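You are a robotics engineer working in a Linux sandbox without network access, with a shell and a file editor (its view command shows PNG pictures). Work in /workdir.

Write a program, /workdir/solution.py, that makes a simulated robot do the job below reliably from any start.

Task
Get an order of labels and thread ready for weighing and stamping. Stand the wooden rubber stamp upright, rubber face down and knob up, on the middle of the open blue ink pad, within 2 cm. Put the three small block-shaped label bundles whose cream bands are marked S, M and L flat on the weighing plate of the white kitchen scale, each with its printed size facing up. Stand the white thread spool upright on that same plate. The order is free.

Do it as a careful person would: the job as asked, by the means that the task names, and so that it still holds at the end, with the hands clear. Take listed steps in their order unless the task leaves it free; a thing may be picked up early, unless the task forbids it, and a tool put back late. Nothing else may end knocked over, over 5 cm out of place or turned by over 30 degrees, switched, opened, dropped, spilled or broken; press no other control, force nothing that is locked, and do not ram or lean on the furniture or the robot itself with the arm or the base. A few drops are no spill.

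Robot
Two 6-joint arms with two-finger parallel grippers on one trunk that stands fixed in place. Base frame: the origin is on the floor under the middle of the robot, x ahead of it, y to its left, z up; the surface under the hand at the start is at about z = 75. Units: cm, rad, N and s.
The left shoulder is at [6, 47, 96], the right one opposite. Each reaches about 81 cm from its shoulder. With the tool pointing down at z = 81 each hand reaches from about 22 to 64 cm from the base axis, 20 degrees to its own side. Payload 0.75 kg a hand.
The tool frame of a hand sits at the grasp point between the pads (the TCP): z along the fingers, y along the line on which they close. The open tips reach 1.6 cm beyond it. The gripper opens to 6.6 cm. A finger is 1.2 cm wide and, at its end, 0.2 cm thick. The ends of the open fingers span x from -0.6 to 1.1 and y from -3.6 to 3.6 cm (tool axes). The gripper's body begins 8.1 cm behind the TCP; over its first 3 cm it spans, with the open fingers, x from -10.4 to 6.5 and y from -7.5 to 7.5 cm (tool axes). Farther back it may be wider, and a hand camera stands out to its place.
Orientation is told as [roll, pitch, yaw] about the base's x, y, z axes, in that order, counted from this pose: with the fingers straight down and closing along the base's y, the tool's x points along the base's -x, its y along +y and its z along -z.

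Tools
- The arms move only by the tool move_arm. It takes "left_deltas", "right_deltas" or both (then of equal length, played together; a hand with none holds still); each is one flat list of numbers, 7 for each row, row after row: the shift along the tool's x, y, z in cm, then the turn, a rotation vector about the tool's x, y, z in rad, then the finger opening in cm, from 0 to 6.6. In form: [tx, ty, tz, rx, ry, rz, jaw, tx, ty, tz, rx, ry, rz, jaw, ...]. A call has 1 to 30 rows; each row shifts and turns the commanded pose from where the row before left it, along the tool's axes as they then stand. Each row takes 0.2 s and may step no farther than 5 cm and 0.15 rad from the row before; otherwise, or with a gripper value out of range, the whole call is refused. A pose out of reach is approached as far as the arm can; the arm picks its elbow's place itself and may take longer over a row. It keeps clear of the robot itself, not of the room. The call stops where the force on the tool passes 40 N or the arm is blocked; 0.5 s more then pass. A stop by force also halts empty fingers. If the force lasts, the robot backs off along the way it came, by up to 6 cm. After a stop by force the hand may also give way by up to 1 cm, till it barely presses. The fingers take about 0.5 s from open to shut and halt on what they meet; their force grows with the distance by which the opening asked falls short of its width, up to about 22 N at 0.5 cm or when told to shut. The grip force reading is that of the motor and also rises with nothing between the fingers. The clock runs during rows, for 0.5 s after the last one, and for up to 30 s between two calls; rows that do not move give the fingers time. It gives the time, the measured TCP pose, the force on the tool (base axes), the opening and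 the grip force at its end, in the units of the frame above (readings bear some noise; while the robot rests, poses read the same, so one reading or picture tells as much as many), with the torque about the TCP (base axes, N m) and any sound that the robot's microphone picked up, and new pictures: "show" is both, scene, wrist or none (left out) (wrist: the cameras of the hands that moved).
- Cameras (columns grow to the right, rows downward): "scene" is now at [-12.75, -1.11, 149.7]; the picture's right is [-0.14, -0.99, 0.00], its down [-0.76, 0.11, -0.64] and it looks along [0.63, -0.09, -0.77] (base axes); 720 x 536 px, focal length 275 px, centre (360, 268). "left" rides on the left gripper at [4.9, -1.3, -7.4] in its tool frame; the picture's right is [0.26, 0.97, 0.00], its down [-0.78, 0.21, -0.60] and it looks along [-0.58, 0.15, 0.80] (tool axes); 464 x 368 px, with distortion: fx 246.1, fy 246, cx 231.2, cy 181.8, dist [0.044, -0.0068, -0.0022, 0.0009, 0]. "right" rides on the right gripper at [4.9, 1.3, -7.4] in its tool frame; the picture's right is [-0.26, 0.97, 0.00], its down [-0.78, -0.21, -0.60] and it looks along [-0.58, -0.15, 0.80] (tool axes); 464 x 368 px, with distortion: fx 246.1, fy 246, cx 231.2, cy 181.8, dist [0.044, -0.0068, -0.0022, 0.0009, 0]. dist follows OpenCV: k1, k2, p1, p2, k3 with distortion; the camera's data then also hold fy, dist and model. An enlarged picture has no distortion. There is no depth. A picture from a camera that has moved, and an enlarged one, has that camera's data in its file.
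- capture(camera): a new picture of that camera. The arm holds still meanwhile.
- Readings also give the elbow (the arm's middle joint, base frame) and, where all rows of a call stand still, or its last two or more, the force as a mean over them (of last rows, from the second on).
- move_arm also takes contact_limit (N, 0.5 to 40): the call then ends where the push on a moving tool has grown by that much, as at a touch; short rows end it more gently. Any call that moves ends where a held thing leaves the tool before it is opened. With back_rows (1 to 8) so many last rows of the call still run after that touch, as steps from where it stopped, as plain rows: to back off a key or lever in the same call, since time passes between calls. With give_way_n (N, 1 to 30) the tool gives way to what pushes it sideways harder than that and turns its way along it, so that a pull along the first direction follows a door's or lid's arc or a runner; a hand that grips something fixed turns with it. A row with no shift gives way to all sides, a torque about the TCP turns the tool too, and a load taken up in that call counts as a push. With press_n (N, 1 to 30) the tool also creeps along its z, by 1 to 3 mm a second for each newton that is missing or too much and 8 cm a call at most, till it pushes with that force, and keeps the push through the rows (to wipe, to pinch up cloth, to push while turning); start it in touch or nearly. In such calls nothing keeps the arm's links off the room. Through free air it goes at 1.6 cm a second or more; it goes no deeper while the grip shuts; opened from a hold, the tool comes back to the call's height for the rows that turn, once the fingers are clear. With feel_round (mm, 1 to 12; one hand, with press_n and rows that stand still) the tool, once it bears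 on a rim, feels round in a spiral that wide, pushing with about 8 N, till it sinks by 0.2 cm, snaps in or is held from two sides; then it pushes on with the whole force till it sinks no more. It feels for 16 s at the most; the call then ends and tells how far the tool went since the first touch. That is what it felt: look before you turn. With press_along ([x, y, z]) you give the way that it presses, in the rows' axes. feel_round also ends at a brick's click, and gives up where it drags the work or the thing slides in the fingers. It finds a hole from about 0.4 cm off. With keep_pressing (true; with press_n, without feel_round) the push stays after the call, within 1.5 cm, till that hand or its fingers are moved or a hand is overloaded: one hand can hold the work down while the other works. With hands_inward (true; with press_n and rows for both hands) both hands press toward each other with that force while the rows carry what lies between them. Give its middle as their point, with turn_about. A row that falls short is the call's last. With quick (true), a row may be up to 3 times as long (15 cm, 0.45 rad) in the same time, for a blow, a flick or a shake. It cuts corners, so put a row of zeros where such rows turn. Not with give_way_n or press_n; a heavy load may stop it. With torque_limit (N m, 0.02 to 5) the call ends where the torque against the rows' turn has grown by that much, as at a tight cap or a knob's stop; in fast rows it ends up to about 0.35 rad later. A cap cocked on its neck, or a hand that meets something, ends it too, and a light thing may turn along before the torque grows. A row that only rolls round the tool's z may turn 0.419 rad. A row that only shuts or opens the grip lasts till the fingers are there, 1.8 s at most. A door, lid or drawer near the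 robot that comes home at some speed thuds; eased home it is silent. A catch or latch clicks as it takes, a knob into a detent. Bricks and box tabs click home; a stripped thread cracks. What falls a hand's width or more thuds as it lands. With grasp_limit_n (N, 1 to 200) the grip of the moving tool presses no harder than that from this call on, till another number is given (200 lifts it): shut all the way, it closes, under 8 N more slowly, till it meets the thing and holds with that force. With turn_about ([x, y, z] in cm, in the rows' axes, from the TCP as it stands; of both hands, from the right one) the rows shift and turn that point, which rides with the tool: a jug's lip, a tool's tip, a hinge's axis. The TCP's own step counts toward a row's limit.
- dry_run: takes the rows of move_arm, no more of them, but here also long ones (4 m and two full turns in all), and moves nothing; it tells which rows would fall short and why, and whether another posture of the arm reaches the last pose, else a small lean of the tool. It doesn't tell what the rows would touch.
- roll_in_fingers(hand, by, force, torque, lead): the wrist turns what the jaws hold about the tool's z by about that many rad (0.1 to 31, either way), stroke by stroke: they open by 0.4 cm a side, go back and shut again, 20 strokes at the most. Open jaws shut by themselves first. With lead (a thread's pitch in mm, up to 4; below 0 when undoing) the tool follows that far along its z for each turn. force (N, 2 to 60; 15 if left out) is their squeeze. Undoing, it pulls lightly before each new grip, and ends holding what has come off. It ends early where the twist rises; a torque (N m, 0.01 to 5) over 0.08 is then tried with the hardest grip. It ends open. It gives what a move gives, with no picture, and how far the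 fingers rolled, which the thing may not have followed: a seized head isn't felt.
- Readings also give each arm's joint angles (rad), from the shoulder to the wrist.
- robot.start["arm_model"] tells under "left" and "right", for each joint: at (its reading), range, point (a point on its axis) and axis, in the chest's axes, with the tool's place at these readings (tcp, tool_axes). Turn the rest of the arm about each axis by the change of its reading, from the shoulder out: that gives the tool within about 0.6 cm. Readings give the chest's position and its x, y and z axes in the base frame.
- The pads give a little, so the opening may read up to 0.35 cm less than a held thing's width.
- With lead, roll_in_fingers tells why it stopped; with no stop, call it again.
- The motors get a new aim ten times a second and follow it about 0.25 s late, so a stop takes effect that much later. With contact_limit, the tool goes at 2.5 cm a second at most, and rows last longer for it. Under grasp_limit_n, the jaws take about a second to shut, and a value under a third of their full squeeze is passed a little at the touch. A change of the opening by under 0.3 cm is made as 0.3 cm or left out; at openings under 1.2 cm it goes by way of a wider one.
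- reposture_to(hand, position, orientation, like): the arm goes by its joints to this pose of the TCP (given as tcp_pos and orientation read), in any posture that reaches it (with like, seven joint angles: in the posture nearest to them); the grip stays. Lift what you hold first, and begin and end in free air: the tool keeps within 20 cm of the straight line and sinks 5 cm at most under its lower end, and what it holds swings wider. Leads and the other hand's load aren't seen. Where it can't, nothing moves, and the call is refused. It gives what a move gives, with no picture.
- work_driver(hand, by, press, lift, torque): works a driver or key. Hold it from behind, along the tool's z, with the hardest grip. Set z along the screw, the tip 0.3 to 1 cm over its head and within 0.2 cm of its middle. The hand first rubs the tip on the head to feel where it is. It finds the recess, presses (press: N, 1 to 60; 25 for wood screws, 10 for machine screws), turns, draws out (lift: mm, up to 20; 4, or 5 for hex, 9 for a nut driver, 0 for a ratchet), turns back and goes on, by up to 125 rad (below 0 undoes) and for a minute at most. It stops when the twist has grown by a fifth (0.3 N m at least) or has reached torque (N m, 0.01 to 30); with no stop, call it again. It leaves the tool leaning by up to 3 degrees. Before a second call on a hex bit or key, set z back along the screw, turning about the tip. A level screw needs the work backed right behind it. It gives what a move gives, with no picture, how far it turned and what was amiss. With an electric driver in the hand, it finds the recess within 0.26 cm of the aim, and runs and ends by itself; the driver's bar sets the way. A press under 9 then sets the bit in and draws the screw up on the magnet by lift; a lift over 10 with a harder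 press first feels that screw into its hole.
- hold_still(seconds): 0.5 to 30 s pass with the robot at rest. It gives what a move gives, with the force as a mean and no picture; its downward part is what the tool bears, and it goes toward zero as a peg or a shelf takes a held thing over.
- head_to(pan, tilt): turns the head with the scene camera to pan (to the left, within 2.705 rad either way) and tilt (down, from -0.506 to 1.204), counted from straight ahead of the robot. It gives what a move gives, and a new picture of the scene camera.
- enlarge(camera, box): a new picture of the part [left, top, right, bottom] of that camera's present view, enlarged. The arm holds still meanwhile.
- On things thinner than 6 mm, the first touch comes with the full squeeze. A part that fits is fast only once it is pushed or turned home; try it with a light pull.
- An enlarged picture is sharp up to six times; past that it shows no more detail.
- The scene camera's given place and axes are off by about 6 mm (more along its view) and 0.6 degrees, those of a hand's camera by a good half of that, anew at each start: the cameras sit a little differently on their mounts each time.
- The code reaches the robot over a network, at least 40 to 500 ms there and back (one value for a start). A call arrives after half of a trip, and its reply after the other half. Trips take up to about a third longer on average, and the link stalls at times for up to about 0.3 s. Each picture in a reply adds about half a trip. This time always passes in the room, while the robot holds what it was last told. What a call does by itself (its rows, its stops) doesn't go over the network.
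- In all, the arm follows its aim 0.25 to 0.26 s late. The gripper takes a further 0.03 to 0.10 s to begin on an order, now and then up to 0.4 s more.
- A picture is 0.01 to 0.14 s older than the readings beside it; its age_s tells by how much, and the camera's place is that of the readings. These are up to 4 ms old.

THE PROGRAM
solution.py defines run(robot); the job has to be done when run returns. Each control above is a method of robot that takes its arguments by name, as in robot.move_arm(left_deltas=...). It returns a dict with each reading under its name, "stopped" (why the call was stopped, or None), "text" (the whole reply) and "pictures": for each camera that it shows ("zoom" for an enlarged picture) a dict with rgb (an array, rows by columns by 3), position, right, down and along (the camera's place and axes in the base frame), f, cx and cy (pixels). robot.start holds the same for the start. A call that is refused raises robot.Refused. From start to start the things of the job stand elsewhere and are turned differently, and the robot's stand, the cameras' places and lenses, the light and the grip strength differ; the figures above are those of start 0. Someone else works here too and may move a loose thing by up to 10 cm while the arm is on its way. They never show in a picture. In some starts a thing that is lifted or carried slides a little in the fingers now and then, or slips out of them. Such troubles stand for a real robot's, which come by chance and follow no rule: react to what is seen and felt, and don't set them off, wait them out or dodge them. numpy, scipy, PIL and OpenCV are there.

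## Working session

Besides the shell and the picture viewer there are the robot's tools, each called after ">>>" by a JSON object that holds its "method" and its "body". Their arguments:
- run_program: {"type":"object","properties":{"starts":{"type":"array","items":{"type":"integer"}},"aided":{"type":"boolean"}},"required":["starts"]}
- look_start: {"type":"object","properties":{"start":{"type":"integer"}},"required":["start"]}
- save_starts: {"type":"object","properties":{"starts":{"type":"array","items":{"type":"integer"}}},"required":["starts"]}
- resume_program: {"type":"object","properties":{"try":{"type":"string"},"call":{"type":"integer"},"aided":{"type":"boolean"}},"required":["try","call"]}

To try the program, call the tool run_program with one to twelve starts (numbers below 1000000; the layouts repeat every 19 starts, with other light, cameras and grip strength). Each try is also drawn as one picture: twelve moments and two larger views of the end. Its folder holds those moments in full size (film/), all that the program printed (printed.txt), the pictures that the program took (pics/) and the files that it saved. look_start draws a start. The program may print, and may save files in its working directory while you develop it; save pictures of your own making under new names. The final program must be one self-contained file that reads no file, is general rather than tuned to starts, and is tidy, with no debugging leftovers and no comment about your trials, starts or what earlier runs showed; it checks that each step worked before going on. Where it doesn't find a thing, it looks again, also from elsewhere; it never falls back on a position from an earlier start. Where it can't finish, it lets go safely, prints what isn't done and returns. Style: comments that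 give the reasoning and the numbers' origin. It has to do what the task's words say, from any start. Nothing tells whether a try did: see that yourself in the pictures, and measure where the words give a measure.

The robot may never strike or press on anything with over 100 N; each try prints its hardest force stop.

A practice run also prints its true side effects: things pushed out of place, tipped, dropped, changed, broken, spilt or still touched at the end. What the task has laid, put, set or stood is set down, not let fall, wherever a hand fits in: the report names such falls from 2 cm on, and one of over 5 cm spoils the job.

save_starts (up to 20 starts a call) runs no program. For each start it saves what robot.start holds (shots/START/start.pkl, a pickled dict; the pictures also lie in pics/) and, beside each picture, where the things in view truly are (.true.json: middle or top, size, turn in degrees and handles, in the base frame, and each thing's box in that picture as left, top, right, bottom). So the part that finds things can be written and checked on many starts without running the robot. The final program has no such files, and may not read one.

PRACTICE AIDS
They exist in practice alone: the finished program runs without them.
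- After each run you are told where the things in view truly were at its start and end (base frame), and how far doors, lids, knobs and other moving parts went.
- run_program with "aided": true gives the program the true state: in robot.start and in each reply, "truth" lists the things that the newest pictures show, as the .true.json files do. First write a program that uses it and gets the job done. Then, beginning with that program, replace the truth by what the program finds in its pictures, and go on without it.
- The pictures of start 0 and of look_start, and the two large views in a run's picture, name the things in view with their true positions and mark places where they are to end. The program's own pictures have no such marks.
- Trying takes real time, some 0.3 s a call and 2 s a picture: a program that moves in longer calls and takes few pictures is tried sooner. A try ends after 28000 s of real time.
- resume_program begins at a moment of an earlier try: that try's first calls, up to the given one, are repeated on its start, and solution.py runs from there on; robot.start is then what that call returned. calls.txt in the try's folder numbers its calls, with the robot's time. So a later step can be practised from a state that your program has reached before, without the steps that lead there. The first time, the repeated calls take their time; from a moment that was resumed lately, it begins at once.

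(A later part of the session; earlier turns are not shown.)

```bash
cd /workdir; cat work/src/40_arm.py work/src/60_plan.py
```

```text
# ---------------------------------------------------------------- cameras and arms

DOWN = np.diag([-1.0, 1.0, -1.0])          # the tool's axes at orientation [0, 0, 0]
UPPER_ARM, FOREARM, WRIST = 30.6, 30.0, 20.0       # lengths, from robot.start["arm_model"]
TIP = 1.6                                  # the fingertips lie this far beyond the TCP
PAD_X = 0.36                               # and their middle this far along the tool's x
WIDEST = 6.6
GAZE = unit(np.array([-0.58, 0, 0.8]))     # a hand camera looks this way, through the TCP
SQUEEZE = 16.0                             # N: far more than these light things need, yet harmless


@functools.lru_cache
def finger_points(gap, side, length):
    """The corners of one tapering finger, every cm up from its tip (tool frame)."""
    return np.array([[x, side * (gap / 2 + y), TIP - h] for h in range(length + 1)
                     for x in (-0.15 - 0.2 * h, 0.85 + 0.36 * h) for y in (0, 0.25 + 0.36 * h)])


@functools.lru_cache
def hand_points(gap):
    """The fingers, the camera and the underside of the gripper's body (robot's description)."""
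    return np.vstack([finger_points(gap, -1, 7), finger_points(gap, 1, 7), grid((4, 5.8), (-2.2, 0, 2.2), (-6.4,)),
                      grid(np.linspace(-10.4, 6.5, 9), np.linspace(-7.5, 7.5, 8), (-8.1,))])


def finger_outline(gap):
    """The edges of the fingers that stand against the background in the hand's camera."""
    shape = Shape([4, 4, 4])
    for side in (-1, 1):
        for line in ([[-0.12, 0, 0], [-0.93, 0, -4.5]], [[0.83, 0.2, 0], [1.44, 1.0, -2.5]],
                     [[-0.12, 0, 0], [0.83, 0, 0]]):
            shape.add_line((np.array(line) + [0, gap / 2, TIP]) * [1, side, 1])
    return shape


def enlarged(robot, camera, whole, points):
    """The picture of the part of the whole view that holds these points; sharp up to six times."""
    size = np.array(whole.rgb.shape[1::-1], float)
    pixels = whole.project(points)
    half = size / 2 * np.clip((np.ptp(pixels, axis=0) / size).max(), 1 / 6, 1)
    middle = np.clip((pixels.min(0) + pixels.max(0)) / 2, half, size - half)
    box = [int(round(edge)) for edge in (*(middle - half), *(middle + half))]
    return robot.enlarge(camera=camera, box=box)["pictures"]["zoom"]


class Head:
    def __init__(self, robot):
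        self.robot = robot
        self.whole = View(robot.head_to(pan=0.0, tilt=0.95)["pictures"]["scene"])     # at the table's middle
        self.shift = np.zeros(3)
        self.calibrated = False

    def close_up(self, points):
        view = View(enlarged(self.robot, "scene", self.whole, points))
        view.pose = shifted(view.pose, self.shift)
        return view

    def calibrate(self, scale):
        """The camera's place is up to 3 cm off along its view; the scale's apparent size tells how far."""
        view = self.close_up(scale[:3, 3] + SCALE.radius * compass(8))
        self.shift = scale[:3, 3] - view.fit(SCALE, scale, AFLOAT)[:3, 3]
        self.calibrated = True


class Arm:
    """One arm.  Its pose is the hand's true one, in the frame in which the head sees the table.

    The joints' friction lets the hand stop up to 2 cm short of a command.  So each
    move is sent as the step from where the hand is to where it should be: this never
    overshoots, and repeating it takes up what is left.
    """

    def __init__(self, robot, name):
        self.robot, self.name = robot, name
        self.shoulder = np.add(robot.start["chest position"], robot.start["arm_model"][name]["point"][1])
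        # Corrections of the readings, found with the hand's camera.
        self.offset, self.tilt, self.mount = np.zeros(3), np.eye(3), np.zeros(3)
        self.usual_offset = None           # known once the arm is calibrated
        self.jaw = WIDEST
        self.whole = None
        self.read(robot.start)

    def read(self, reply):
        axes = Rotation.from_euler("xyz", reply[self.name + "_orientation"]).as_matrix() @ DOWN
        self.reading = pose_at(reply[self.name + "_tcp_pos"], axes)
        self.gap, self.elbow = reply[self.name + "_finger_gap"], np.array(reply[self.name + "_elbow"])
        self.upward_force = reply[self.name + "_contact_force"][2]

    @property
    def pose(self):
        return pose_at(self.reading[:3, 3] + self.offset, self.tilt @ self.reading[:3, :3])

    @property
    def rest(self):
        """Beside the table's working area, where the arm hides none of it from the head."""
        return pose_at(self.shoulder + [22, 0, 4], DOWN)

    def hide_in(self, view):
        """Mark what the arm may hide: the fingers, the gripper's body, and links 8 cm thick."""
        cube = grid(*[(-4, 4)] * 3)
        joints = [self.shoulder, self.elbow, backed(self.pose, WRIST)[:3, 3], backed(self.pose, 12)[:3, 3]]
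        for a, b in zip(joints, joints[1:]):
            view.hide(np.vstack([a + cube, b + cube]))
        for points in (np.vstack([finger_points(self.gap, side, 9) for side in (-1, 1)]),
                       grid((-2.5, 3.5), (-7.5, 7.5), (-8.1, -12)), grid((-10.4, 6.5), (-2.5, 2.5), (-7, -13))):
            view.hide(apply(self.pose, points))

    def holds(self, width):
        """The pads give, so the gap reads about 0.3 cm under the width."""
        return abs(self.gap + 0.3 - width) < 0.4

    @property
    def is_empty(self):
        """Of shut fingers; the thinnest thing is 1.36 cm."""
        return self.gap < 0.6

    def bearing(self, place):
        return math.atan2(place[1] - self.shoulder[1], place[0] - self.shoulder[0])

    def strain(self, poses):
        """Per pose: 0 for an easy posture, more toward the arm's limits, infinite beyond them."""
        axes = self.tilt.T @ poses[:, :3, :3]
        wrist = poses[:, :3, 3] - self.offset - WRIST * axes[..., 2] - self.shoulder
        span = np.linalg.norm(wrist, axis=1)
        outward = unit(wrist * [1, 1, 0])
        slope = (np.arcsin(wrist[:, 2] / span)
                 - np.arccos(np.clip((FOREARM ** 2 + span ** 2 - UPPER_ARM ** 2) / (2 * FOREARM * span), -1, 1)))
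        forearm = outward * np.cos(slope)[:, None] + np.outer(np.sin(slope), Z)
        across = np.cross(Z, outward)
        along = np.einsum("ki,kij->kj", forearm, axes)
        pitch = np.arccos(np.clip(along[:, 2], -1, 1))
        forearm_roll = np.arctan2((across * axes[..., 2]).sum(1), (np.cross(across, forearm) * axes[..., 2]).sum(1))
        hand_roll = np.arctan2(along[:, 1], -along[:, 0])
        # Near full stretch (60.6) friction reads as a force that stops the arm.  The wrist
        # bends by 2.2 rad at most, and near 0 the forearm would have to whip round.
        possible = ((20 < span) & (span < 57) & (0.3 < pitch) & (pitch < 2.08)
                    & (np.abs(forearm_roll) < 1.5) & (np.abs(hand_roll) < 2.6))
        effort = ((np.maximum(span - 49, 0) / 4) ** 2 + (np.maximum(0.7 - pitch, 0) / 0.2) ** 2
                  + (forearm_roll / 0.9) ** 2 + (hand_roll / 1.8) ** 4)
        return np.where(possible, effort, np.inf)

    def between(self, start, end, count):
        """count + 1 poses along the straight line.

        The turn is spread evenly as seen from the shoulder, so that the wrist does not
        take the way round through its stop.
        """
        first, last = (turn(-self.bearing(pose[:3, 3]) * Z) @ pose[:3, :3] for pose in (start, end))
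        vector = turn_vector(first.T @ last)
        return np.array([pose_at(place, turn(self.bearing(place) * Z) @ first @ turn(vector * share))
                         for place, share in zip(np.linspace(start[:3, 3], end[:3, 3], count + 1),
                                                 np.linspace(0, 1, count + 1))])

    def send(self, rows, **options):
        try:
            reply = self.robot.move_arm(**{self.name + "_deltas": [float(v) for v in np.ravel(rows)]}, **options)
        except self.robot.Refused as refusal:
            raise Trouble(f"a move of the {self.name} arm was refused: {refusal}") from refusal
        self.read(reply)
        if reply["stopped"]:
            raise Trouble(f"the {self.name} arm stopped: {reply['stopped']}")
        return reply

    def stay(self, rows, **options):
        return self.send([[0, 0, 0, 0, 0, 0, self.jaw]] * rows, **options)

    def go(self, pose, pace=4.0):
        """One straight move, at pace cm a row (0.2 s) and 0.12 rad a row at most."""
        target = pose_at(pose[:3, 3] - self.offset, self.tilt.T @ pose[:3, :3])
        count = max(1, math.ceil(np.linalg.norm(target[:3, 3] - self.reading[:3, 3]) / pace))
        while True:
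            poses = self.between(self.reading, target, count)
            if angle_between(poses[:-1], poses[1:]).max() < min(0.12, 0.07 * pace):
                break
            count += 1
        steps = [inverse(a) @ b for a, b in zip(poses, poses[1:])]
        rows = [[*step[:3, 3], *turn_vector(step[:3, :3]), self.jaw] for step in steps]
        for first in range(0, count, 30):
            self.send(rows[first:first + 30])

    def is_at(self, pose, within, degrees):
        return np.linalg.norm((self.pose - pose)[:3, 3]) < within and angle_between(self.pose, pose) < degrees * DEG

    def settle(self, pose, pace, within):
        """Go to the pose and make up for the lag."""
        for _ in range(7):
            self.go(pose, pace)
            if self.is_at(pose, within, 2.5):
                return
        if not self.is_at(pose, within + 0.4, 5):
            raise Trouble(f"the {self.name} arm does not get where it should")

    def reach_down(self, pose):
        """The last way down.  A finger that meets something is not pushed on, but relieved."""
        for _ in range(4):
            self.go(pose, pace=1.0)
            if self.upward_force > 12:                 # friction alone reads up to 10 N upward
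                self.go(shifted(self.pose, 0.8 * Z))   # the soft joints press with about 10 N a cm
                break
            if self.is_at(pose, 0.3, 3):
                break
        if not self.is_at(pose, 0.8, 5):
            raise Trouble(f"the {self.name} hand does not get down round the thing")

    def wind_up(self):
        """Prepare to rise after a descent.

        Friction holds the shoulder for the first 0.05 rad, while the elbow would already
        swing the hand 1.5 cm inward.  So the shoulder gets most of that ahead.
        """
        axis = turn(self.bearing(self.pose[:3, 3]) * Z) @ Y
        self.go(pose_at(self.shoulder, turn(-0.04 * axis)) @ pose_at(-self.shoulder) @ self.pose, pace=3.0)

    def touch_down(self, lowest):
        """Sink till what the hand holds bears on something, or the TCP is as low as this.

        A press of 2 N is too light to slide the fingers.  It creeps 0.4 cm a second, so the
        first 6 s are enough to get past the friction; after that, standing still means touch.
        """
        for rows in (30, *[8] * 20):
            before = self.pose[2, 3]
            self.stay(rows, press_n=2, press_along=[float(v) for v in -self.reading[2, :3]])
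            if rows < 30 and before - self.pose[2, 3] < 0.08 or self.pose[2, 3] < lowest:
                return

    def set_jaw(self, opening):
        self.jaw = opening
        self.stay(2, grasp_limit_n=SQUEEZE)

    def corrected(self, picture):
        """The view of a picture of this hand's camera, from where it truly is, less the fingers."""
        view = View(picture)
        view.pose = self.pose @ pose_at(self.mount) @ inverse(self.reading) @ view.pose
        for side in (-1, 1):
            view.hide(apply(self.pose, finger_points(self.gap, side, 7)), grow=4)
        return view

    def snapshot(self):
        """A row at rest gives a picture with the readings that belong to it."""
        return self.stay(1, show="wrist")["pictures"][self.name]

    def look(self):
        self.whole = self.corrected(self.snapshot())
        return self.whole

    def close_up(self, points):
        return self.corrected(enlarged(self.robot, self.name, self.whole, points))

    def calibrate_mount(self, picture):
        """The camera sits up to 1 cm off its given place; the fingers in its picture tell how."""
        view, fingers = View(picture), finger_outline(self.gap)
        fits = [view.refine([(fingers, pose)], pose[:3, 3], [0.5, 0.5, 0.5, 0, 0, 0], (12, 8, 5, 3, 2, 2)) @ pose
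                for pose in (self.reading @ pose_at(shift) for shift in grid(*[(-0.5, 0, 0.5)] * 3))]
        best = max(fits, key=lambda pose: view.agreement(fingers, pose))
        if view.agreement(fingers, best) > SURE:
            self.mount = -(inverse(self.reading) @ best)[:3, 3]

    def calibrate(self, mark, things, doubt):
        """Correct the readings, whose place is in doubt by so many cm, by the known things in view.

        Returns False if the biggest of them, mark, is not seen near its place.
        """
        picture = self.snapshot()
        self.calibrate_mount(picture)
        view = self.corrected(picture)
        parts = [(thing.shape, thing.pose) for thing in things if view.frames(thing.pose[:3, 3])]
        # The picture may be off by 10 degrees, 45 pixels, and an edge is sought within 16: so try many starts.
        steps = np.linspace(-0.14, 0.14, 5)
        motions = [view.refine(parts, self.pose[:3, 3], [doubt, doubt, 0.4, 0.06, 0.06, 0.06],
                               (16, 12, 9, 6, 4, 3, 2, 2), np.r_[0, 0, 0, start])
                   for start in grid(steps, steps, (-0.07, 0, 0.07))]
        motion = max(motions, key=lambda motion: sum(shape.radius * view.agreement(shape, motion @ pose)
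                                                     for shape, pose in parts))
        true = inverse(motion) @ self.pose             # things appear moved one way, so the hand is off the other
        if view.agreement(mark.shape, motion @ mark.pose) < SURE or distance(true, self.pose) > 3 * doubt:
            return False
        self.offset = self.usual_offset = true[:3, 3] - self.reading[:3, 3]
        self.tilt = true[:3, :3] @ self.reading[:3, :3].T
        return True

    def align(self, known, seen):
        """A thing known at one pose is seen at another; returns where it is.

        The head's map and the hand's readings differ by up to 1 cm from place to place.
        What is more than that, the thing has moved.
        """
        wanted = self.offset + known[:3, 3] - seen[:3, 3]
        before, self.offset = self.offset, np.clip(wanted, self.usual_offset - 1, self.usual_offset + 1)
        return shifted(seen, self.offset - before)


# ---------------------------------------------------------------- planning a move

CARRY = 1.7            # a load passes this high over things: the hand wavers by 1 cm, and a slip falls little
TIP_ROOM = 0.35        # fingertips stay this far over the surface: the error of the hand's height
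HIGH = TABLE + 15      # an empty hand travels above this; the stamp on the pad is 9 high
RISKY = 30             # effort of a last resort; a plain move takes under 10, righting a thing about 20

Grasp = namedtuple("Grasp", "tool hold opening width")      # hold: the thing's pose in the tool frame
Goals = namedtuple("Goals", "poses effort floor support")   # support: the thing to set it on, or None
Plan = namedtuple("Plan", "effort arm thing grasp goal support")


class Obstacles:
    """Things as upright blocks, and the robot's own platform (up to x = 18, 8.3 over the table)."""

    def __init__(self, things):
        blocks = [([-32, 0], np.eye(2), [50, 100], TABLE + 8.3)]
        for thing in things:
            a = unit(thing.pose[:2, np.abs(thing.pose[2, :3]).argmin()])
            axes = np.array([a, [-a[1], a[0]]])
            blocks.append((thing.pose[:2, 3], axes, np.abs(axes @ thing.pose[:2, :3]) @ thing.shape.size / 2,
                           thing.top))
        self.middles, self.axes, self.halves, self.tops = map(np.array, zip(*blocks))

    def gaps(self, points):
        """How far each point is beside and above each block."""
        along, across = (np.maximum(np.abs(points[..., :2] @ axes.T - (self.middles * axes).sum(1)) - halves, 0)
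                         for axes, halves in zip(self.axes.swapaxes(0, 1), self.halves.T))
        return np.sqrt(along ** 2 + across ** 2), points[..., 2:] - self.tops

    def crowding(self, clouds, floor):
        """Per cloud of points: 0 with 1.8 cm of room or more, a last resort under 0.5 (the map's error)."""
        beside, above = self.gaps(clouds)
        room = np.hypot(beside, np.maximum(above, 0))[..., self.tops > floor + 0.1].min((1, 2))
        return np.where(room > 0.15, 4 * np.maximum(1.8 - room, 0) ** 2 + RISKY * (room < 0.5), np.inf)

    def lift(self, clouds):
        """How much each cloud has to rise to pass over the table and whatever is within 1.2 cm or so."""
        beside, above = self.gaps(clouds)
        over_blocks = (-above - 6 * np.maximum(beside - 1.2, 0)).max((1, 2))
        return CARRY + np.maximum(over_blocks, TABLE - clouds[..., 2].min(1))


def leaning(tools):
    """A hand that leans is more awkward, and sees less."""
    return (np.arccos(np.clip(-tools[:, 2, 2], -1, 1)) / (22 * DEG)) ** 2


def grounding(tools, opening, floor):
    """Infinite where the hand would touch the surface; the body, far from the TCP, needs 1 cm."""
    points = hand_points(opening)
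    heights = tools[:, 2, :3] @ points.T + tools[:, 2, 3:] - floor
    return np.where((heights > np.where(points[:, 2] < -5, 1.0, 0.05)).all(1), 0, np.inf)


def grasp_of(thing, grip, side, lean):
    """The fingers close along the level, and lean about that line."""
    closing = thing.pose[:3, :3] @ grip.closing
    level = unit(closing * [1, 1, 0])
    along = turn(lean * level) @ -Z
    axes = np.array([np.cross(side * level, along), side * level, along]).T
    tool = pose_at(apply(thing.pose, grip.point) - axes @ [PAD_X, 0, TIP - grip.depth], axes)
    short = thing.floor + TIP_ROOM - apply(tool, finger_points(0, 1, 0))[:, 2].min()
    tool = backed(tool, max(short, 0) / math.cos(lean))
    return Grasp(tool, inverse(tool) @ turned(thing.pose, np.cross(closing, level)), grip.opening, grip.width)


def standoff(tool, thing):
    """The pose from which the fingers go down round the thing: 1.5 cm over its top."""
    lowest = apply(tool, finger_points(0, 1, 0))[:, 2].min()
    return backed(tool, (thing.top + 1.5 - lowest) / -tool[2, 2])


def overhead(tool):
    """The high pose from which the hand comes down to this one, the thing in its camera's view."""
    pose = backed(tool, 7)
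    return shifted(pose, max(HIGH - pose[2, 3], 0) * Z)


def grasps(arm, thing, obstacles):
    """(effort, grasp) for the ways in which this arm can take the thing."""
    found = [(grip.effort, grasp_of(thing, grip, side, lean * DEG))
             for grip in thing.shape.grips if abs(thing.pose[2, :3] @ grip.closing) < 0.13
             for side in (1, -1) for lean in range(-54, 55, 6)]
    tools = np.array([grasp.tool for _, grasp in found])
    approaches = np.array([standoff(tool, thing) for tool in tools])
    efforts = ([effort for effort, _ in found] + leaning(tools) + arm.strain(tools)
               + 0.1 * arm.strain(np.array([overhead(pose) for pose in approaches])))
    for tool in thing.failed:
        efforts += 4 * (angle_between(tools, tool) < 30 * DEG)
    result = []
    for effort, (_, grasp), approach in zip(efforts, found, approaches):
        if effort < np.inf:
            clouds = apply(np.linspace(grasp.tool, approach, 4), hand_points(grasp.opening))
            effort += obstacles.crowding(clouds, thing.floor).max()
            result.append((effort + grounding(grasp.tool[None], grasp.opening, thing.floor)[0], grasp))
    return [item for item in result if item[0] < np.inf]


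def best_goal(arm, grasp, goals, obstacles, limit=np.inf):
    """(effort, goal pose): the easiest of the goals for a thing held like this, if under limit."""
    tools = goals.poses @ inverse(grasp.hold)
    efforts = (goals.effort + leaning(tools) + arm.strain(tools) + 0.1 * arm.strain(shifted(tools, 4 * Z))
               + (angle_between(tools, grasp.tool) / (100 * DEG)) ** 2 + grounding(tools, grasp.opening, goals.floor))
    best = (limit, None)
    order = np.argsort(efforts)
    for batch in np.split(order, np.arange(20, len(order), 20)):
        if efforts[batch[0]] >= best[0]:
            break
        clouds = [apply(backed(tools[batch], by), hand_points(grasp.opening)) for by in (0, 3)]
        total = efforts[batch] + np.maximum(*(obstacles.crowding(cloud, goals.floor) for cloud in clouds))
        if total.min() < best[0]:
            best = (total.min(), goals.poses[batch[total.argmin()]])
    return best


def route(arm, shape, grasp, start, end, obstacles):
    """The lowest way for a held thing, as the ends of level legs.

    It rather bends round a tall thing than passes over it.
    """
    points = np.vstack([hand_points(grasp.width), apply(grasp.hold, shape.hull)])
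    legs = 1 + int(max(distance(start, end) / 4, angle_between(start, end) / 0.35))
    line = arm.between(start, end, 3 * legs)
    sideways = np.cross(Z, unit(end[:3, 3] - start[:3, 3]))
    best = (np.inf, None)
    for bulge, skew in [(0, 1), *itertools.product((-9, -6, -3, 3, 6, 9), (0.6, 1, 1.7))]:
        poses = shifted(line, np.outer(bulge * np.sin(math.pi * np.linspace(0, 1, len(line)) ** skew), sideways))
        poses[:, 2, 3] += obstacles.lift(apply(poses, points))
        heights = poses[:, 2, 3].copy()
        for leg in range(legs):
            poses[3 * leg + 1:3 * leg + 4, 2, 3] = heights[3 * leg:3 * leg + 4].max()
        # Behind the start and the goal lies clutter that the map does not hold.
        overshoot = max(poses[:, 0, 3].max() - max(start[0, 3], end[0, 3]), 0)
        effort = (poses[:, 2, 3].max() + poses[:, 2, 3].mean() + 0.15 * abs(bulge) + overshoot
                  + 0.1 * min(arm.strain(poses).max(), 1000))
        if effort < best[0]:
            best = (effort, poses[3::3])
    return best[1]


def plan_move(arms, thing, goal_sets, obstacles):
    """The easiest plan to bring the thing to a goal of the first set that allows one, or None."""
    options = sorted(((effort, arm, grasp) for arm in arms for effort, grasp in grasps(arm, thing, obstacles)),
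                     key=lambda option: option[0])
    for goals in goal_sets:
        best = None
        for effort, arm, grasp in options if len(goals.poses) else ():
            more, goal = best_goal(arm, grasp, goals, obstacles, best.effort - effort if best else np.inf)
            if goal is not None and arm.strain(route(arm, thing.shape, grasp, grasp.tool, goal @ inverse(grasp.hold),
                                                     obstacles)).max() < np.inf:
                best = Plan(effort + more, arm, thing, grasp, goal, goals.support)
        if best:
            return best
    return None


def viewpoints(arm, place):
    """Poses above all things from which the hand's camera looks at place: the best for each of three headings."""
    for yaw in (0, -30, 30):
        poses, efforts = [], []
        for away, lean in itertools.product((14, 18, 22, 26, 30), range(-24, 31, 6)):
            axes = turn((arm.bearing(place) + yaw * DEG) * Z) @ turn(-lean * DEG * Y) @ DOWN
            poses.append(pose_at(place - away * axes @ GAZE, axes))
            # Slant and distance make a view poor.  The camera looks straightest down with the fingers leaning inward.
            efforts.append(12 * (1 + axes[2] @ GAZE) + 0.2 * away if poses[-1][2, 3] > HIGH - 2 else np.inf)
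        efforts = arm.strain(np.array(poses)) + efforts
        if efforts.min() < np.inf:
            yield poses[efforts.argmin()]
```

```bash
cd /workdir; cat work/src/70_job.py
```

```text
# ---------------------------------------------------------------- the job

ROUNDS = 16                # five moves and a last look; the rest is for troubles


def area_corners(low=AREA[0, 1], high=AREA[1, 1]):
    return grid(AREA[:, 0], (low, high), (TABLE, TABLE + 8))


class Job:
    def __init__(self, robot):
        self.robot = robot
        self.arms = [Arm(robot, "left"), Arm(robot, "right")]
        self.table = Table()
        self.loads = [*self.table.bundles, self.table.stamp, self.table.spool]
        self.head = Head(robot)
        self.overview = None

    # ---- looking

    def views(self):
        """The table from ever more sides: through the head, then from above through the hands."""
        yield self.head, self.overview
        for low, high in ((-54, -10), (-22, 22), (10, 52)):
            yield self.head, self.head.close_up(area_corners(low, high))
        for arm in self.arms:
            self.calibrate(arm)
            for place in grid((28, 50), np.sign(arm.shoulder[1]) * np.array([2, 20, 38]), (TABLE,)):
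                for pose in itertools.islice(viewpoints(arm, place), 1):
                    arm.go(pose)
                    yield arm, arm.look()
            self.park(arm)

    def survey(self):
        if not self.head.calibrated:
            self.table.search(self.head, self.head.close_up(area_corners()), [SCALE])
            if self.table.scale.seen:
                self.head.calibrate(self.table.scale.pose)
        self.overview = self.head.close_up(area_corners())
        self.table.check(self.head, self.overview)
        for camera, view in self.views():
            self.table.search(camera, view)
            if not self.table.missing():
                break
        self.table.adopt_unread()
        self.park_all()

    def calibrate(self, arm):
        """Learn how the hand truly lies, some degrees off its readings, from a look at the scale or the pad."""
        marks = [thing for thing in (self.table.scale, self.table.pad) if thing.seen]
        if arm.usual_offset is not None or not marks:
            return
        # Most of the offset is the head camera's error, up to 2 cm, and so the same for both arms.
        known = [other.usual_offset for other in self.arms if other.usual_offset is not None]
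        arm.offset, doubt = (known[0], 0.6) if known else (arm.offset, 1.2)
        arm.jaw = 5.0                                  # both fingers are then well inside the picture
        for mark in marks:
            for pose in viewpoints(arm, mark.pose[:3, 3]):
                arm.go(pose)
                if arm.calibrate(mark, [thing for thing in self.table.things if thing.seen], doubt):
                    return
        raise Trouble(f"the {arm.name} camera does not see the scale or the pad where the head does")

    @staticmethod
    def sight(arm, thing, slack):
        """Make sure that the thing is still there, within slack cm, and take aim at it."""
        view = arm.look()
        agreement, pose = view.locate(thing.shape, thing.pose, slack, [1, 1, 0.3, 0, 0, 0.2])
        if agreement < 0.8 * SURE or distance(pose, thing.pose) > slack or not view.paint_fits(thing.shape, pose):
            thing.seen = False
            raise Trouble(f"{thing.name} is not where it was")
        if thing.shape.is_round(pose):
            pose = pose_at(pose[:3, 3], thing.pose[:3, :3])
        thing.pose = arm.align(thing.pose, pose)

    # ---- deciding

    def support_for(self, thing):
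        return self.table.pad if thing is self.table.stamp else self.table.scale

    def plate_margin(self, shape, pose):
        """How far the thing stays inside the weighing plate's edge."""
        points = apply(inverse(self.table.scale.pose) @ pose, shape.hull) - PLATE_MIDDLE
        return (PLATE_HALF - np.abs(points[:, :2])).min()

    def is_placed(self, thing):
        support = self.support_for(thing)
        if not (thing.seen and support.seen and thing.upright and abs(thing.floor - support.top) < 0.3):
            return False
        if thing is self.table.stamp:
            return distance(thing.pose, support.pose) < 1.3        # 2 cm, less the error of seeing it
        return self.plate_margin(thing.shape, thing.pose) > 0

    def obstacles(self, but):
        return Obstacles([thing for thing in self.table.things if thing is not but and thing.pose is not None])

    def goals(self, thing, poses, efforts, floor, support):
        """Those of the poses at which the thing itself has room."""
        poses = np.array(poses).reshape(-1, 4, 4)
        efforts = efforts + self.obstacles(thing).crowding(apply(poses, thing.shape.hull), floor)
        return Goals(poses[efforts < np.inf], efforts[efforts < np.inf], floor, support)

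    @staticmethod
    def uprights(thing, axes=np.eye(3)):
        return [(axes, 360)] + [(axes @ turn(math.pi * X), 360)] * (thing.shape is SPOOL)

    def destination(self, thing):
        support = self.support_for(thing)
        rests = self.uprights(thing, support.pose[:3, :3])
        if thing is self.table.stamp:
            # Turned by more than 23 degrees, the rubber would reach past the felt.
            poses = np.array(STAMP.poses(support.pose[:3, 3], support.top, rests, 10))
            efforts = 8 * np.maximum(np.abs(poses[:, :3, 0] @ support.pose[:3, 1]) - 0.25, 0)
            return self.goals(thing, poses, efforts, support.top, support)
        spots = apply(support.pose, PLATE_MIDDLE + grid(*[np.linspace(-4, 4, 5)] * 2, (0,)))
        poses = np.array([pose for spot in spots for pose in thing.shape.poses(spot, support.top, rests, 15)
                          if self.plate_margin(thing.shape, pose) > 0.8])
        # Corners first, which leaves room for the rest.
        efforts = 0.7 * (5.7 - distance(poses, support.pose @ pose_at(PLATE_MIDDLE)))
        return self.goals(thing, poses, efforts, support.top, support)

    def parking(self, thing, rests, step, count):
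        """Goals on bare table: count places, 8 cm apart, the nearest first."""
        spots = []
        for spot in sorted(grid(np.arange(25, 50, 2), np.arange(-40, 41, 2), (TABLE,)),
                           key=lambda spot: distance(pose_at(spot), thing.pose)):
            if (all(np.linalg.norm(spot - other) > 7.9 for other in spots)
                    and self.overview.is_plain(spot, thing.shape.radius + 1)):
                spots.append(spot)
        poses = np.array([pose for spot in spots[:count] for pose in thing.shape.poses(spot, TABLE, rests, step)])
        poses = poses.reshape(-1, 4, 4)
        return self.goals(thing, poses, 0.2 * distance(poses, thing.pose), TABLE, None)

    def aims(self, thing):
        """Sets of goals, the best first.  A wrist gives a thing that fell over a quarter turn at a time."""
        if thing.upright:
            return [self.destination(thing)]
        if thing.pose[2, 2] < -0.9:
            return [self.parking(thing, [(turn(side * 90 * DEG * X), 360) for side in (1, -1)], 15, 12)]
        return [self.destination(thing), self.parking(thing, self.uprights(thing), 15, 12)]

    def detours(self, thing):
        """Goals that only shift and swivel the thing: into the other arm's reach, or to where a wrist can right it."""
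        stops, aims = self.parking(thing, [(thing.pose[:3, :3], 360)], 30, 12), self.aims(thing)
        imagined = Thing(thing.name, thing.shape)
        for index, pose in enumerate(stops.poses):
            imagined.pose = pose
            onward = plan_move(self.arms, imagined, aims, self.obstacles(thing))
            stops.effort[index] += onward.effort if onward else np.inf
        return [stops]

    def next_plan(self):
        waiting = [thing for thing in self.loads
                   if thing.seen and self.support_for(thing).seen and not self.is_placed(thing)]
        # What fell over comes first, before it is hemmed in; but a stubborn thing must not hold up the rest.
        waiting.sort(key=lambda thing: (len(thing.failed) // 3, thing.upright))
        last_resorts = []
        for thing, goal_sets in itertools.product(waiting, (self.aims, self.detours)):
            plan = plan_move(self.arms, thing, goal_sets(thing), self.obstacles(thing))
            if plan and plan.effort < RISKY:
                return plan
            last_resorts += [plan] if plan else []
        return min(last_resorts, key=lambda plan: plan.effort, default=None)

    # ---- moving

    def park(self, arm):
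        if distance(arm.pose, arm.rest) > 4:
            if arm.pose[2, 3] < HIGH - 1:
                arm.settle(shifted(arm.pose, (HIGH - arm.pose[2, 3]) * Z), pace=2.5, within=2.0)
            arm.go(arm.rest)

    def park_all(self):
        for arm in self.arms:
            self.park(arm)

    def approach(self, arm, thing, grasp):
        """Stop twice above the thing, to look at it from afar and from near; returns where to take it."""
        arm.jaw = grasp.opening
        taken = inverse(thing.pose) @ grasp.tool
        arm.settle(overhead(standoff(grasp.tool, thing)), pace=4.0, within=1.2)
        self.sight(arm, thing, slack=3.0)              # 1 cm and 5 degrees of the hand's error, from 23 cm
        arm.settle(standoff(thing.pose @ taken, thing), pace=1.5, within=0.4)
        self.sight(arm, thing, slack=2.0)
        return thing.pose @ taken

    @staticmethod
    def take(arm, thing, grasp):
        """Returns the grasp as it came out."""
        hold = inverse(arm.pose) @ thing.pose
        arm.set_jaw(0.0)
        if not arm.holds(grasp.width):
            raise Trouble(f"the fingers did not close properly on {thing.name}")
        # Shutting centres the thing between the fingers and squares it to them.
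        return grasp._replace(hold=shifted(grasp.hold, (hold - grasp.hold)[:3, 3] * [1, 0, 1]))

    def carry(self, arm, thing, grasp, goal):
        for leg in route(arm, thing.shape, grasp, arm.pose, goal @ inverse(grasp.hold), self.obstacles(thing)):
            for _ in range(5):             # friction swallows the first 2 cm of a rise
                if arm.pose[2, 3] > leg[2, 3] - 0.4:
                    break
                arm.go(shifted(arm.pose, (leg[2, 3] - arm.pose[2, 3]) * Z), pace=1.0)
            arm.go(leg, pace=1.2)
            if arm.is_empty:
                raise Trouble(f"{thing.name} has slipped out")

    def has_moved(self, support, arm, thing):
        """Look past the arm at where its load is to go, and find that anew if someone has shifted it."""
        place = support.pose[:3, 3]
        view = self.head.close_up(place + (support.shape.radius + 10) * compass(8))
        arm.hide_in(view)
        view.hide(apply(thing.pose, thing.shape.hull))
        if support.is_still_in(view):
            return False
        agreement, pose = max(self.table.fits(view, support.shape, place, 12, 12), key=lambda fit: fit[0],
                              default=(0, None))
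        if agreement < 0.8 * SURE:
            support.seen = False
            raise Trouble(f"{support.name} is not to be seen")
        support.pose = pose
        return True

    def let_go(self, arm, thing, grasp):
        thing.pose = arm.pose @ grasp.hold
        arm.set_jaw(grasp.opening)
        away = standoff(arm.pose, thing)
        arm.wind_up()
        arm.settle(away, pace=1.0, within=1.0)

    def deliver(self, arm, thing, grasp, goal, support):
        for _ in range(3):
            self.carry(arm, thing, grasp, goal)
            thing.pose = arm.pose @ grasp.hold
            if support is None or not self.has_moved(support, arm, thing):
                break
            _, goal = best_goal(arm, grasp, self.destination(thing), self.obstacles(thing))
            if goal is None:
                raise Trouble(f"{support.name} has moved out of reach")
        if support:
            view = arm.look()
            view.hide(apply(arm.pose @ grasp.hold, thing.shape.hull), grow=6)
            arm.align(support.pose, view.refine([(support.shape, support.pose)], goal[:3, 3], [0.5, 0.5, 0, 0, 0, 0],
                                                (20, 14, 9, 5, 3)) @ support.pose)
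        tool = goal @ inverse(grasp.hold)
        arm.settle(shifted(tool, 0.8 * Z), pace=0.8, within=0.3)
        arm.touch_down(tool[2, 3] - 0.8)

    def put_back(self, arm, thing, grasp, origin):
        """After a trouble: back to where it came from if it is still held well, else down on the spot."""
        arm.stay(3)                        # time for the fingers to shut, should they be empty
        if arm.holds(grasp.width):
            with contextlib.suppress(Trouble):
                self.deliver(arm, thing, grasp, origin, None)
                return
        if not arm.is_empty:
            arm.touch_down(TABLE + TIP + TIP_ROOM)

    def move(self, plan):
        """Whatever goes wrong on the way, the hand ends empty, and what it held is not dropped."""
        arm, thing, grasp = plan.arm, plan.thing, plan.grasp
        self.calibrate(arm)
        tool = self.approach(arm, thing, grasp)
        origin, thing.seen = thing.pose, False
        try:
            arm.reach_down(tool)
            grasp = self.take(arm, thing, grasp)
            try:
                arm.wind_up()
                self.deliver(arm, thing, grasp, plan.goal, plan.support)
            except Trouble:
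                self.put_back(arm, thing, grasp, origin)
                raise
        finally:
            self.let_go(arm, thing, grasp)

    def work(self):
        for rounds_left in reversed(range(ROUNDS)):
            plan = None
            try:
                self.park_all()
                self.survey()
                plan = rounds_left and self.next_plan()
                if not plan:
                    break
                self.move(plan)
            except Trouble as trouble:
                print("trouble:", trouble)
                if plan:
                    plan.thing.failed.append(plan.grasp.tool)
        left = [thing.name for thing in self.loads if not self.is_placed(thing)]
        print("not done: " + ", ".join(left) if left else "done")


def run(robot):
    Job(robot).work()
```

```bash
cd /workdir; cat work/src/30_view.py work/src/50_find.py
```

```text
# ---------------------------------------------------------------- fitting shapes to pictures

SURE = 0.5                             # true fits agree by 0.6 to 0.9, false ones seldom by 0.5
ON_FLOOR = [1, 1, 0, 0, 0, 0.2]        # a fit's freedom when the thing lies on a surface of known height
AFLOAT = [2, 2, 2, 0, 0, 0.2]          # and when its distance from the camera is in doubt


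def edge_tensor(rgb):
    """Per pixel, the colour gradient's products xx, xy, yy.

    The root of the brightness makes edges in the dark count like those in the light.
    """
    image = cv2.GaussianBlur(np.sqrt(rgb.astype(np.float32) / 255), (0, 0), 0.8)
    gx = cv2.Sobel(image, cv2.CV_32F, 1, 0, scale=1 / 8)
    gy = cv2.Sobel(image, cv2.CV_32F, 0, 1, scale=1 / 8)
    return np.dstack([(gx * gx).mean(2), (gx * gy).mean(2), (gy * gy).mean(2)])


def edge_strength(tensor, nx, ny):
    """How much steeper the picture is along the normal (nx, ny) than across it."""
    along = tensor[..., 0] * nx * nx + 2 * tensor[..., 1] * nx * ny + tensor[..., 2] * ny * ny
    across = tensor[..., 0] + tensor[..., 2] - along
    return np.maximum(np.sqrt(np.abs(along)) - 2 * np.sqrt(np.abs(across)), 0)


def saturated(strength):
    """0 to 1, so that faint and glaring edges count alike; 0.008 is twice the cameras' grain."""
    return strength ** 2 / (strength ** 2 + 0.008 ** 2)


def sample(image, pixels):
    grid = pixels.astype(np.float32).reshape(-1, pixels.shape[-2], 2)
    values = cv2.remap(image, grid[..., 0], grid[..., 1], cv2.INTER_LINEAR)
    return values.reshape(pixels.shape[:-1] + image.shape[2:])


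class View:
    """A picture without distortion, and where it was taken from."""

    def __init__(self, picture):
        self.rgb = np.ascontiguousarray(picture["rgb"], np.uint8)
        self.f = float(picture["f"])
        self.centre = np.array([picture["cx"], picture["cy"]]) - 0.5
        self.clear = np.ones(self.rgb.shape[:2], np.uint8)       # 1 where nothing is known to hide things
        if "dist" in picture:
            lens = np.array([[self.f, 0, self.centre[0]], [0, self.f, self.centre[1]], [0, 0, 1]])
            self.rgb, self.clear = (cv2.undistort(image, lens, np.array(picture["dist"], float))
                                    for image in (self.rgb, self.clear))
        self.clear = cv2.erode(self.clear, np.ones((7, 7)), borderValue=0)
        axes = np.array([picture["right"], picture["down"], picture["along"]]).T
        self.pose = pose_at(picture["position"], Rotation.from_matrix(axes).as_matrix())
        self.tensor = edge_tensor(self.rgb)
        self.burnt = cv2.erode(np.uint8(self.rgb.min(2) > 245), np.ones((5, 5)))

    @property
    def eye(self):
        return self.pose[:3, 3]

    def local(self, points):
        return (np.asarray(points) - self.eye) @ self.pose[:3, :3]

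    def project(self, points):
        local = self.local(points)
        return local[..., :2] / np.maximum(local[..., 2:], 0.1) * self.f + self.centre

    def at_height(self, pixel, z):
        ray = self.pose[:3, :3] @ np.r_[(np.asarray(pixel) - self.centre) / self.f, 1]
        return self.eye + ray * (z - self.eye[2]) / min(ray[2], -1e-3)

    def pixels_per_cm(self, point):
        return self.f / max(self.local(point)[2], 1.0)

    def frames(self, point):
        return self.local(point)[2] > 5 and (np.abs(self.project(point) - self.centre) < self.rgb.shape[1::-1]
                                             * np.array(0.55)).all()

    def shows(self, points):
        return sample(self.clear, self.project(np.atleast_2d(points))) > 0

    def hide(self, points, grow=2):
        """Mark the convex outline of these points as blocked."""
        hull = cv2.convexHull(np.clip(self.project(points), -5000, 5000).astype(np.int32))
        cv2.fillConvexPoly(self.clear, hull, 0)
        cv2.polylines(self.clear, [hull], True, 0, 2 * grow)

    def paint_fits(self, shape, pose):
        def colour(points):
            points = apply(pose, points)
            seen = self.shows(points)
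            return np.median(sample(self.rgb, self.project(points))[seen if seen.any() else ~seen], axis=0)
        return shape.paint(colour)

    def is_plain(self, place, radius):
        """Whether a round patch of the table is all of one colour, so that nothing lies there."""
        points = place + np.vstack([r * compass(24) for r in np.arange(0.5, radius, 0.5)])
        colours = np.sqrt(sample(self.rgb, self.project(points)) / 255)
        return self.shows(points).all() and np.abs(colours - np.median(colours, axis=0)).max() < 0.2

    def outline(self, parts):
        """The edges of (shape, pose) parts that are in view: points, pixels, pixel normals."""
        points, ways = map(np.vstack, zip(*(shape.edges(pose, self.eye) for shape, pose in parts)))
        pixels = self.project(points)
        along = unit(self.project(points + 0.05 * ways) - pixels)
        return points, pixels, np.c_[-along[:, 1], along[:, 0]]

    def match(self, parts, reach):
        """Seek each edge point up to reach pixels along its normal.

        Returns the points in view, their normals, offsets to the edge and its clearness.
        """
        points, pixels, normals = self.outline(parts)
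        seen = sample(self.clear, pixels) > 0 if len(points) else np.zeros(0, bool)
        points, pixels, normals = points[seen], pixels[seen], normals[seen]
        if not len(points):
            return points, normals, np.zeros(0), np.zeros(0)
        steps = np.arange(-reach - 1, reach + 2)
        probes = pixels[:, None] + normals[:, None] * steps[:, None]
        strength = edge_strength(sample(self.tensor, probes), normals[:, :1], normals[:, 1:])
        before, here, after = strength[:, :-2], strength[:, 1:-1], strength[:, 2:]
        peaks = here * (here >= before) * (here > after) * sample(self.clear, probes[:, 1:-1])
        merit = (saturated(peaks) + 4 * peaks) * np.exp(-0.7 * (steps[1:-1] / reach) ** 2)
        best = np.arange(len(points)), merit.argmax(1)
        bend = np.minimum(before[best] + after[best] - 2 * here[best], -1e-6)
        offsets = steps[1:-1][best[1]] + np.clip((before[best] - after[best]) / (2 * bend), -0.5, 0.5)
        return points, normals, offsets, saturated(peaks[best])

    def refine(self, parts, pivot, freedom, reaches, start=np.zeros(6)):
        """The rigid motion that lays the parts' edges on the picture's (Gauss-Newton).

        freedom: how far the parts may plausibly be off in x, y, z and about x, y, z at pivot.
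        """
        def motion():
            return pose_at(pivot + state[:3], turn(state[3:])) @ pose_at(-pivot)

        state = np.array(start, float)
        stiffness = np.diag(1 / np.maximum(freedom, 1e-4) ** 2)
        for reach in reaches:
            points, normals, offsets, clearness = self.match([(s, motion() @ p) for s, p in parts], reach)
            if len(points) < 8:
                break
            local = self.local(points)
            slant = -(normals * local[:, :2]).sum(1) / local[:, 2]
            pull = (np.c_[normals, slant] * self.f / local[:, 2:]) @ self.pose[:3, :3].T
            rows = np.c_[pull, np.cross(points - pivot - state[:3], pull)]
            step = np.zeros(6)
            for _ in range(3):
                # Neighbouring points share their errors, so each counts as 2 pixels off.
                weights = clearness / (1 + ((offsets - rows @ step) / (0.35 * reach)) ** 2) ** 2 / 4
                step = np.linalg.solve(rows.T * weights @ rows + stiffness,
                                       rows.T * weights @ offsets - stiffness @ state)
            state += step
        return motion()

    def agreement(self, shape, pose):
        """The share of the shape's edges, of those that could show, that the picture has too."""
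        points, _, offsets, clearness = self.match([(shape, pose)], 2)
        if not len(points):
            return 0.0
        # Where the picture is burnt out, the white spool's edges are lost against the white scale.
        showing = len(points) - (shape is SPOOL) * np.count_nonzero(sample(self.burnt, self.project(points)))
        in_all = len(shape.edges(pose, self.eye)[0])
        return float((clearness * np.exp(-(offsets / 2) ** 2)).sum() / max(showing, 0.5 * in_all))

    def candidates(self, shape, poses, window, keep):
        """Slide each pose up to window cm over the picture; return the keep best results.

        The picture is shrunk till the shape's radius is 24 pixels: there 10 degrees of
        turn move its corners by no more than the 2 pixels to which edges are widened.
        """
        middle = poses[0][:3, 3]
        shrink = min(24 / (shape.radius * self.pixels_per_cm(middle)), 1.0)
        play = max(2, round(window * self.pixels_per_cm(middle) * shrink))
        half = play + 48
        corner = self.project(middle) - half / shrink
        warp = np.c_[np.eye(2), -corner] * shrink
        smooth = cv2.GaussianBlur(self.rgb, (0, 0), 0.4 / shrink)
        tensor = edge_tensor(cv2.warpAffine(smooth, warp, (2 * half, 2 * half), borderMode=cv2.BORDER_REPLICATE))
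        blocked = cv2.warpAffine(self.clear, warp, (2 * half, 2 * half)) == 0
        maps = []
        for a in np.arange(12) * math.pi / 12:
            response = saturated(edge_strength(tensor, math.cos(a), math.sin(a)) / 1.5)
            response[blocked] = 0.25                                  # neither for nor against
            maps.append(cv2.GaussianBlur(cv2.dilate(response, np.ones((2, 2))), (0, 0), 0.9))
        found = []
        for pose in poses:
            _, pixels, normals = self.outline([(shape, pose)])
            cells = np.clip(np.rint((pixels - corner) * shrink + 0.5).astype(int), play, 2 * half - play - 1)
            bins = np.rint(np.arctan2(normals[:, 1], normals[:, 0]) * 12 / math.pi).astype(int) % 12
            total = sum(maps[b][v - play:v + play + 1, u - play:u + play + 1]
                        for (u, v), b in zip(cells[::2], bins[::2])) / len(cells[::2])
            for _ in range(2):
                _, merit, _, (u, v) = cv2.minMaxLoc(total)
                place = self.at_height(self.project(pose[:3, 3]) + (np.array([u, v]) - play) / shrink, pose[2, 3])
                found.append((merit, pose_at(place, pose[:3, :3])))
                cv2.circle(total, (u, v), 12, 0, -1)
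        return [pose for _, pose in sorted(found, key=lambda item: -item[0])[:keep]]

    def fit(self, shape, pose, freedom):
        """The best pose near this one; it may be off by a twelfth of the shape's radius."""
        first = max(6, round(shape.radius * self.pixels_per_cm(pose[:3, 3]) / 12))
        return self.refine([(shape, pose)], pose[:3, 3], freedom, (first, first * 2 // 3, 4, 3, 2, 2)) @ pose

    def locate(self, shape, pose, window, freedom):
        """(agreement, pose) of the best fit within window cm and 20 degrees; of equals, the nearest."""
        poses = [turned(pose, yaw * DEG * Z) for yaw in ((0,) if shape.is_round(pose) else (0, -7, 7, -14, 14))]
        fits = [self.fit(shape, start, freedom) for start in [pose, *self.candidates(shape, poses, window, 4)]]
        return max(((self.agreement(shape, fit), fit) for fit in fits),
                   key=lambda item: item[0] - 0.03 * distance(item[1], pose))


# ---------------------------------------------------------------- finding the things

AREA = np.array([[18.0, -54.0], [66.0, 52.0]])     # the part of the table that the hands reach

# Middle lines of the printed letters on the band, in cm.
LETTERS = {"S": [(0.28, 0.62), (0.2, 0.79), (-0.03, 0.84), (-0.27, 0.78), (-0.33, 0.58), (-0.18, 0.42), (0.13, 0.28),
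                 (0.29, 0.1), (0.22, -0.11), (-0.03, -0.17), (-0.28, -0.1), (-0.37, 0.1)],
           "M": [(-0.41, -0.17), (-0.41, 0.85), (0, -0.1), (0.41, 0.85), (0.41, -0.17)],
           "L": [(-0.23, 0.85), (-0.23, -0.14), (0.33, -0.14)]}


def letter_pattern(stroke):
    """The band's middle, 1.9 x 1.9 cm at 20 pixels a cm.  Its blank sides rule out XL and the like."""
    def pixels(points):
        return np.rint((np.array(points) + 0.95) * 80).astype(np.int32)
    image = np.full((152, 152), 255, np.uint8)
    cv2.polylines(image, [pixels(stroke)], False, 0, 16)
    cv2.rectangle(image, *map(tuple, pixels([(-0.66, -0.8), (0.66, -0.45)]).tolist()), 170, -1)    # "50 pcs"
    return cv2.GaussianBlur(cv2.resize(image, (38, 38), interpolation=cv2.INTER_AREA), (0, 0), 1.2)


PATTERNS = {letter: letter_pattern(stroke) for letter, stroke in LETTERS.items()}


def read_band(view, pose):
    """(letter, pose with z on the printed side); the letter is None if no print is seen."""
    if pose[:3, 2] @ (view.eye - pose[:3, 3]) < 0:
        pose = pose @ pose_at(axes=turn(math.pi * X))
    steps = (np.arange(44) - 21.5) / 20
    face = grid(steps, steps, (BUNDLE.size[2] / 2,)).reshape(44, 44, 3).swapaxes(0, 1)
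    grey = cv2.cvtColor(sample(view.rgb, view.project(apply(pose, face.reshape(-1, 3))).reshape(44, 44, 2)),
                        cv2.COLOR_RGB2GRAY)
    grey = cv2.GaussianBlur(grey, (0, 0), 0.8)
    likeness = {letter: max(cv2.matchTemplate(np.ascontiguousarray(image), pattern, cv2.TM_CCOEFF_NORMED).max()
                            for image in (grey, grey[::-1, ::-1]))
                for letter, pattern in PATTERNS.items()}
    second, best = sorted(likeness, key=likeness.get)[-2:]
    if likeness[best] > max(0.62, likeness[second] + 0.08):
        return best, pose
    return None, pose @ pose_at(axes=turn(math.pi * X))


class Thing:
    def __init__(self, name, shape, letter=None):
        self.name, self.shape, self.letter = name, shape, letter
        self.pose = None           # as last seen, or as a hand left it
        self.seen = False          # a close look has shown it at that pose
        self.failed = []           # grasps that came to nothing

    @property
    def floor(self):
        return apply(self.pose, self.shape.hull)[:, 2].min()

    @property
    def top(self):
        return apply(self.pose, self.shape.hull)[:, 2].max()

    @property
    def upright(self):
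        return (abs(self.pose[2, 2]) if self.shape is SPOOL else self.pose[2, 2]) > 0.97

    def is_still_in(self, view):
        pose = view.fit(self.shape, self.pose, ON_FLOOR)
        return (view.agreement(self.shape, pose) > 0.8 * SURE and distance(pose, self.pose) < 0.5
                and angle_between(pose, self.pose) < 8 * DEG and view.paint_fits(self.shape, pose))

    def covers(self, place):
        return (np.abs(apply(inverse(self.pose), place)) < self.shape.size / 2).all()


class Table:
    """What is known of the things on the table."""

    def __init__(self):
        self.scale, self.pad = Thing("the scale", SCALE), Thing("the ink pad", PAD)
        self.stamp, self.spool = Thing("the stamp", STAMP), Thing("the spool", SPOOL)
        self.bundles = [Thing("bundle " + letter, BUNDLE, letter) for letter in LETTERS]
        self.things = [self.scale, self.pad, self.stamp, self.spool, *self.bundles]
        self.unread = []           # poses of bundles that show no letter

    def seated(self, view, shape, pose):
        """The pose, slid along the line of sight onto the scale, the pad or the table."""
        pixel, height = view.project(pose[:3, 3]), shape.resting((0, 0), 0, pose[:3, :3])[2, 3]
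        for support in (self.scale, self.pad):
            if support.seen and shape.grips:
                place = view.at_height(pixel, support.top + height)
                if support.covers([*place[:2], support.pose[2, 3]]):
                    return pose_at(place, pose[:3, :3])
        return pose_at(view.at_height(pixel, TABLE + height), pose[:3, :3])

    def fits(self, view, shape, place, window, keep):
        """(agreement, pose) of the shape, lying any way within window cm of place."""
        found = []
        floor = place[2] - shape.size[2] / 2
        for pose in view.candidates(shape, shape.poses(place, floor, shape.rests, 10), window, keep):
            if view.paint_fits(shape, pose):
                pose = view.fit(shape, self.seated(view, shape, pose), AFLOAT if shape is SCALE else ON_FLOOR)
                found.append((view.agreement(shape, pose), self.seated(view, shape, pose)))
        return found

    def is_taken(self, pose):
        return any(thing.seen and thing.covers(pose[:3, 3]) for thing in self.things)

    def inspect(self, camera, shape, guess, expected=False):
        """Take a close look near this pose; if it shows a missing thing of this shape, note it."""
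        view = camera.close_up(guess[:3, 3] + (shape.radius + 2) * compass(8))
        found = self.fits(view, shape, guess[:3, 3], 2, 12)
        if expected:
            # A thing that is just where it was left needs less proof: white on white shows few edges.
            agreement, pose = view.locate(shape, guess, 1.5, ON_FLOOR)
            if distance(pose, guess) < 1.5 and view.paint_fits(shape, pose):
                found.append((agreement + 0.15, self.seated(view, shape, pose)))
        if shape is BUNDLE:                # a letter is better proof than edges, which are dark on dark
            found = [(agreement + 0.25 * bool(read_band(view, pose)[0]), pose) for agreement, pose in found]
        agreement, pose = max((fit for fit in found if not self.is_taken(fit[1])), key=lambda fit: fit[0],
                              default=(0, None))
        if agreement < SURE:
            return
        letter = None
        if shape is BUNDLE:
            letter, pose = read_band(view, pose)
            self.unread = [other for other in self.unread if distance(other, pose) > 2]
            if letter is None:
                self.unread.append(pose)
        for thing in self.things:
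            if thing.shape is shape and thing.letter == letter and not thing.seen:
                thing.pose, thing.seen = pose, True

    def check(self, camera, view):
        """Find the things that lie where they are expected."""
        self.unread = []
        for thing in self.things:
            thing.seen = thing.seen and thing.is_still_in(view)
        for thing in self.things:
            if not thing.seen and thing.pose is not None:
                self.inspect(camera, thing.shape, thing.pose, expected=True)

    def missing(self, shape=None):
        return [thing for thing in self.things if not thing.seen and shape in (None, thing.shape)]

    def search(self, camera, view, shapes=(SCALE, PAD, STAMP, SPOOL, BUNDLE)):
        """Seek the missing things all over the view, in tiles within which the perspective is much the same."""
        for shape in shapes:
            if not self.missing(shape):
                continue
            half = max(3.5, 0.08 * (view.eye[2] - TABLE), 0.7 * shape.radius)
            tiles = grid(*(np.arange(low + half, high + half, 2 * half) for low, high in AREA.T),
                         (TABLE + shape.size[2] / 2,))
            found = [fit for tile in tiles if view.frames(tile) for fit in self.fits(view, shape, tile, 1.3 * half, 4)]
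            tried = []
            for agreement, pose in sorted(found, key=lambda fit: -fit[0]):
                if agreement < 0.7 * SURE or not self.missing(shape) or len(tried) == 6:
                    break
                in_area = (AREA[0] - 2 < pose[:2, 3]).all() and (pose[:2, 3] < AREA[1] + 2).all()
                if in_area and not self.is_taken(pose) and all(distance(pose, other) > 2 for other in tried):
                    tried.append(pose)
                    self.inspect(camera, shape, pose)

    def adopt_unread(self):
        """A bundle that shows no letter from any side is the missing one that was nearest, print down."""
        for thing in self.missing(BUNDLE):
            if self.unread:
                self.unread.sort(key=lambda pose: 0 if thing.pose is None else -distance(pose, thing.pose))
                thing.pose, thing.seen = self.unread.pop(), True
```

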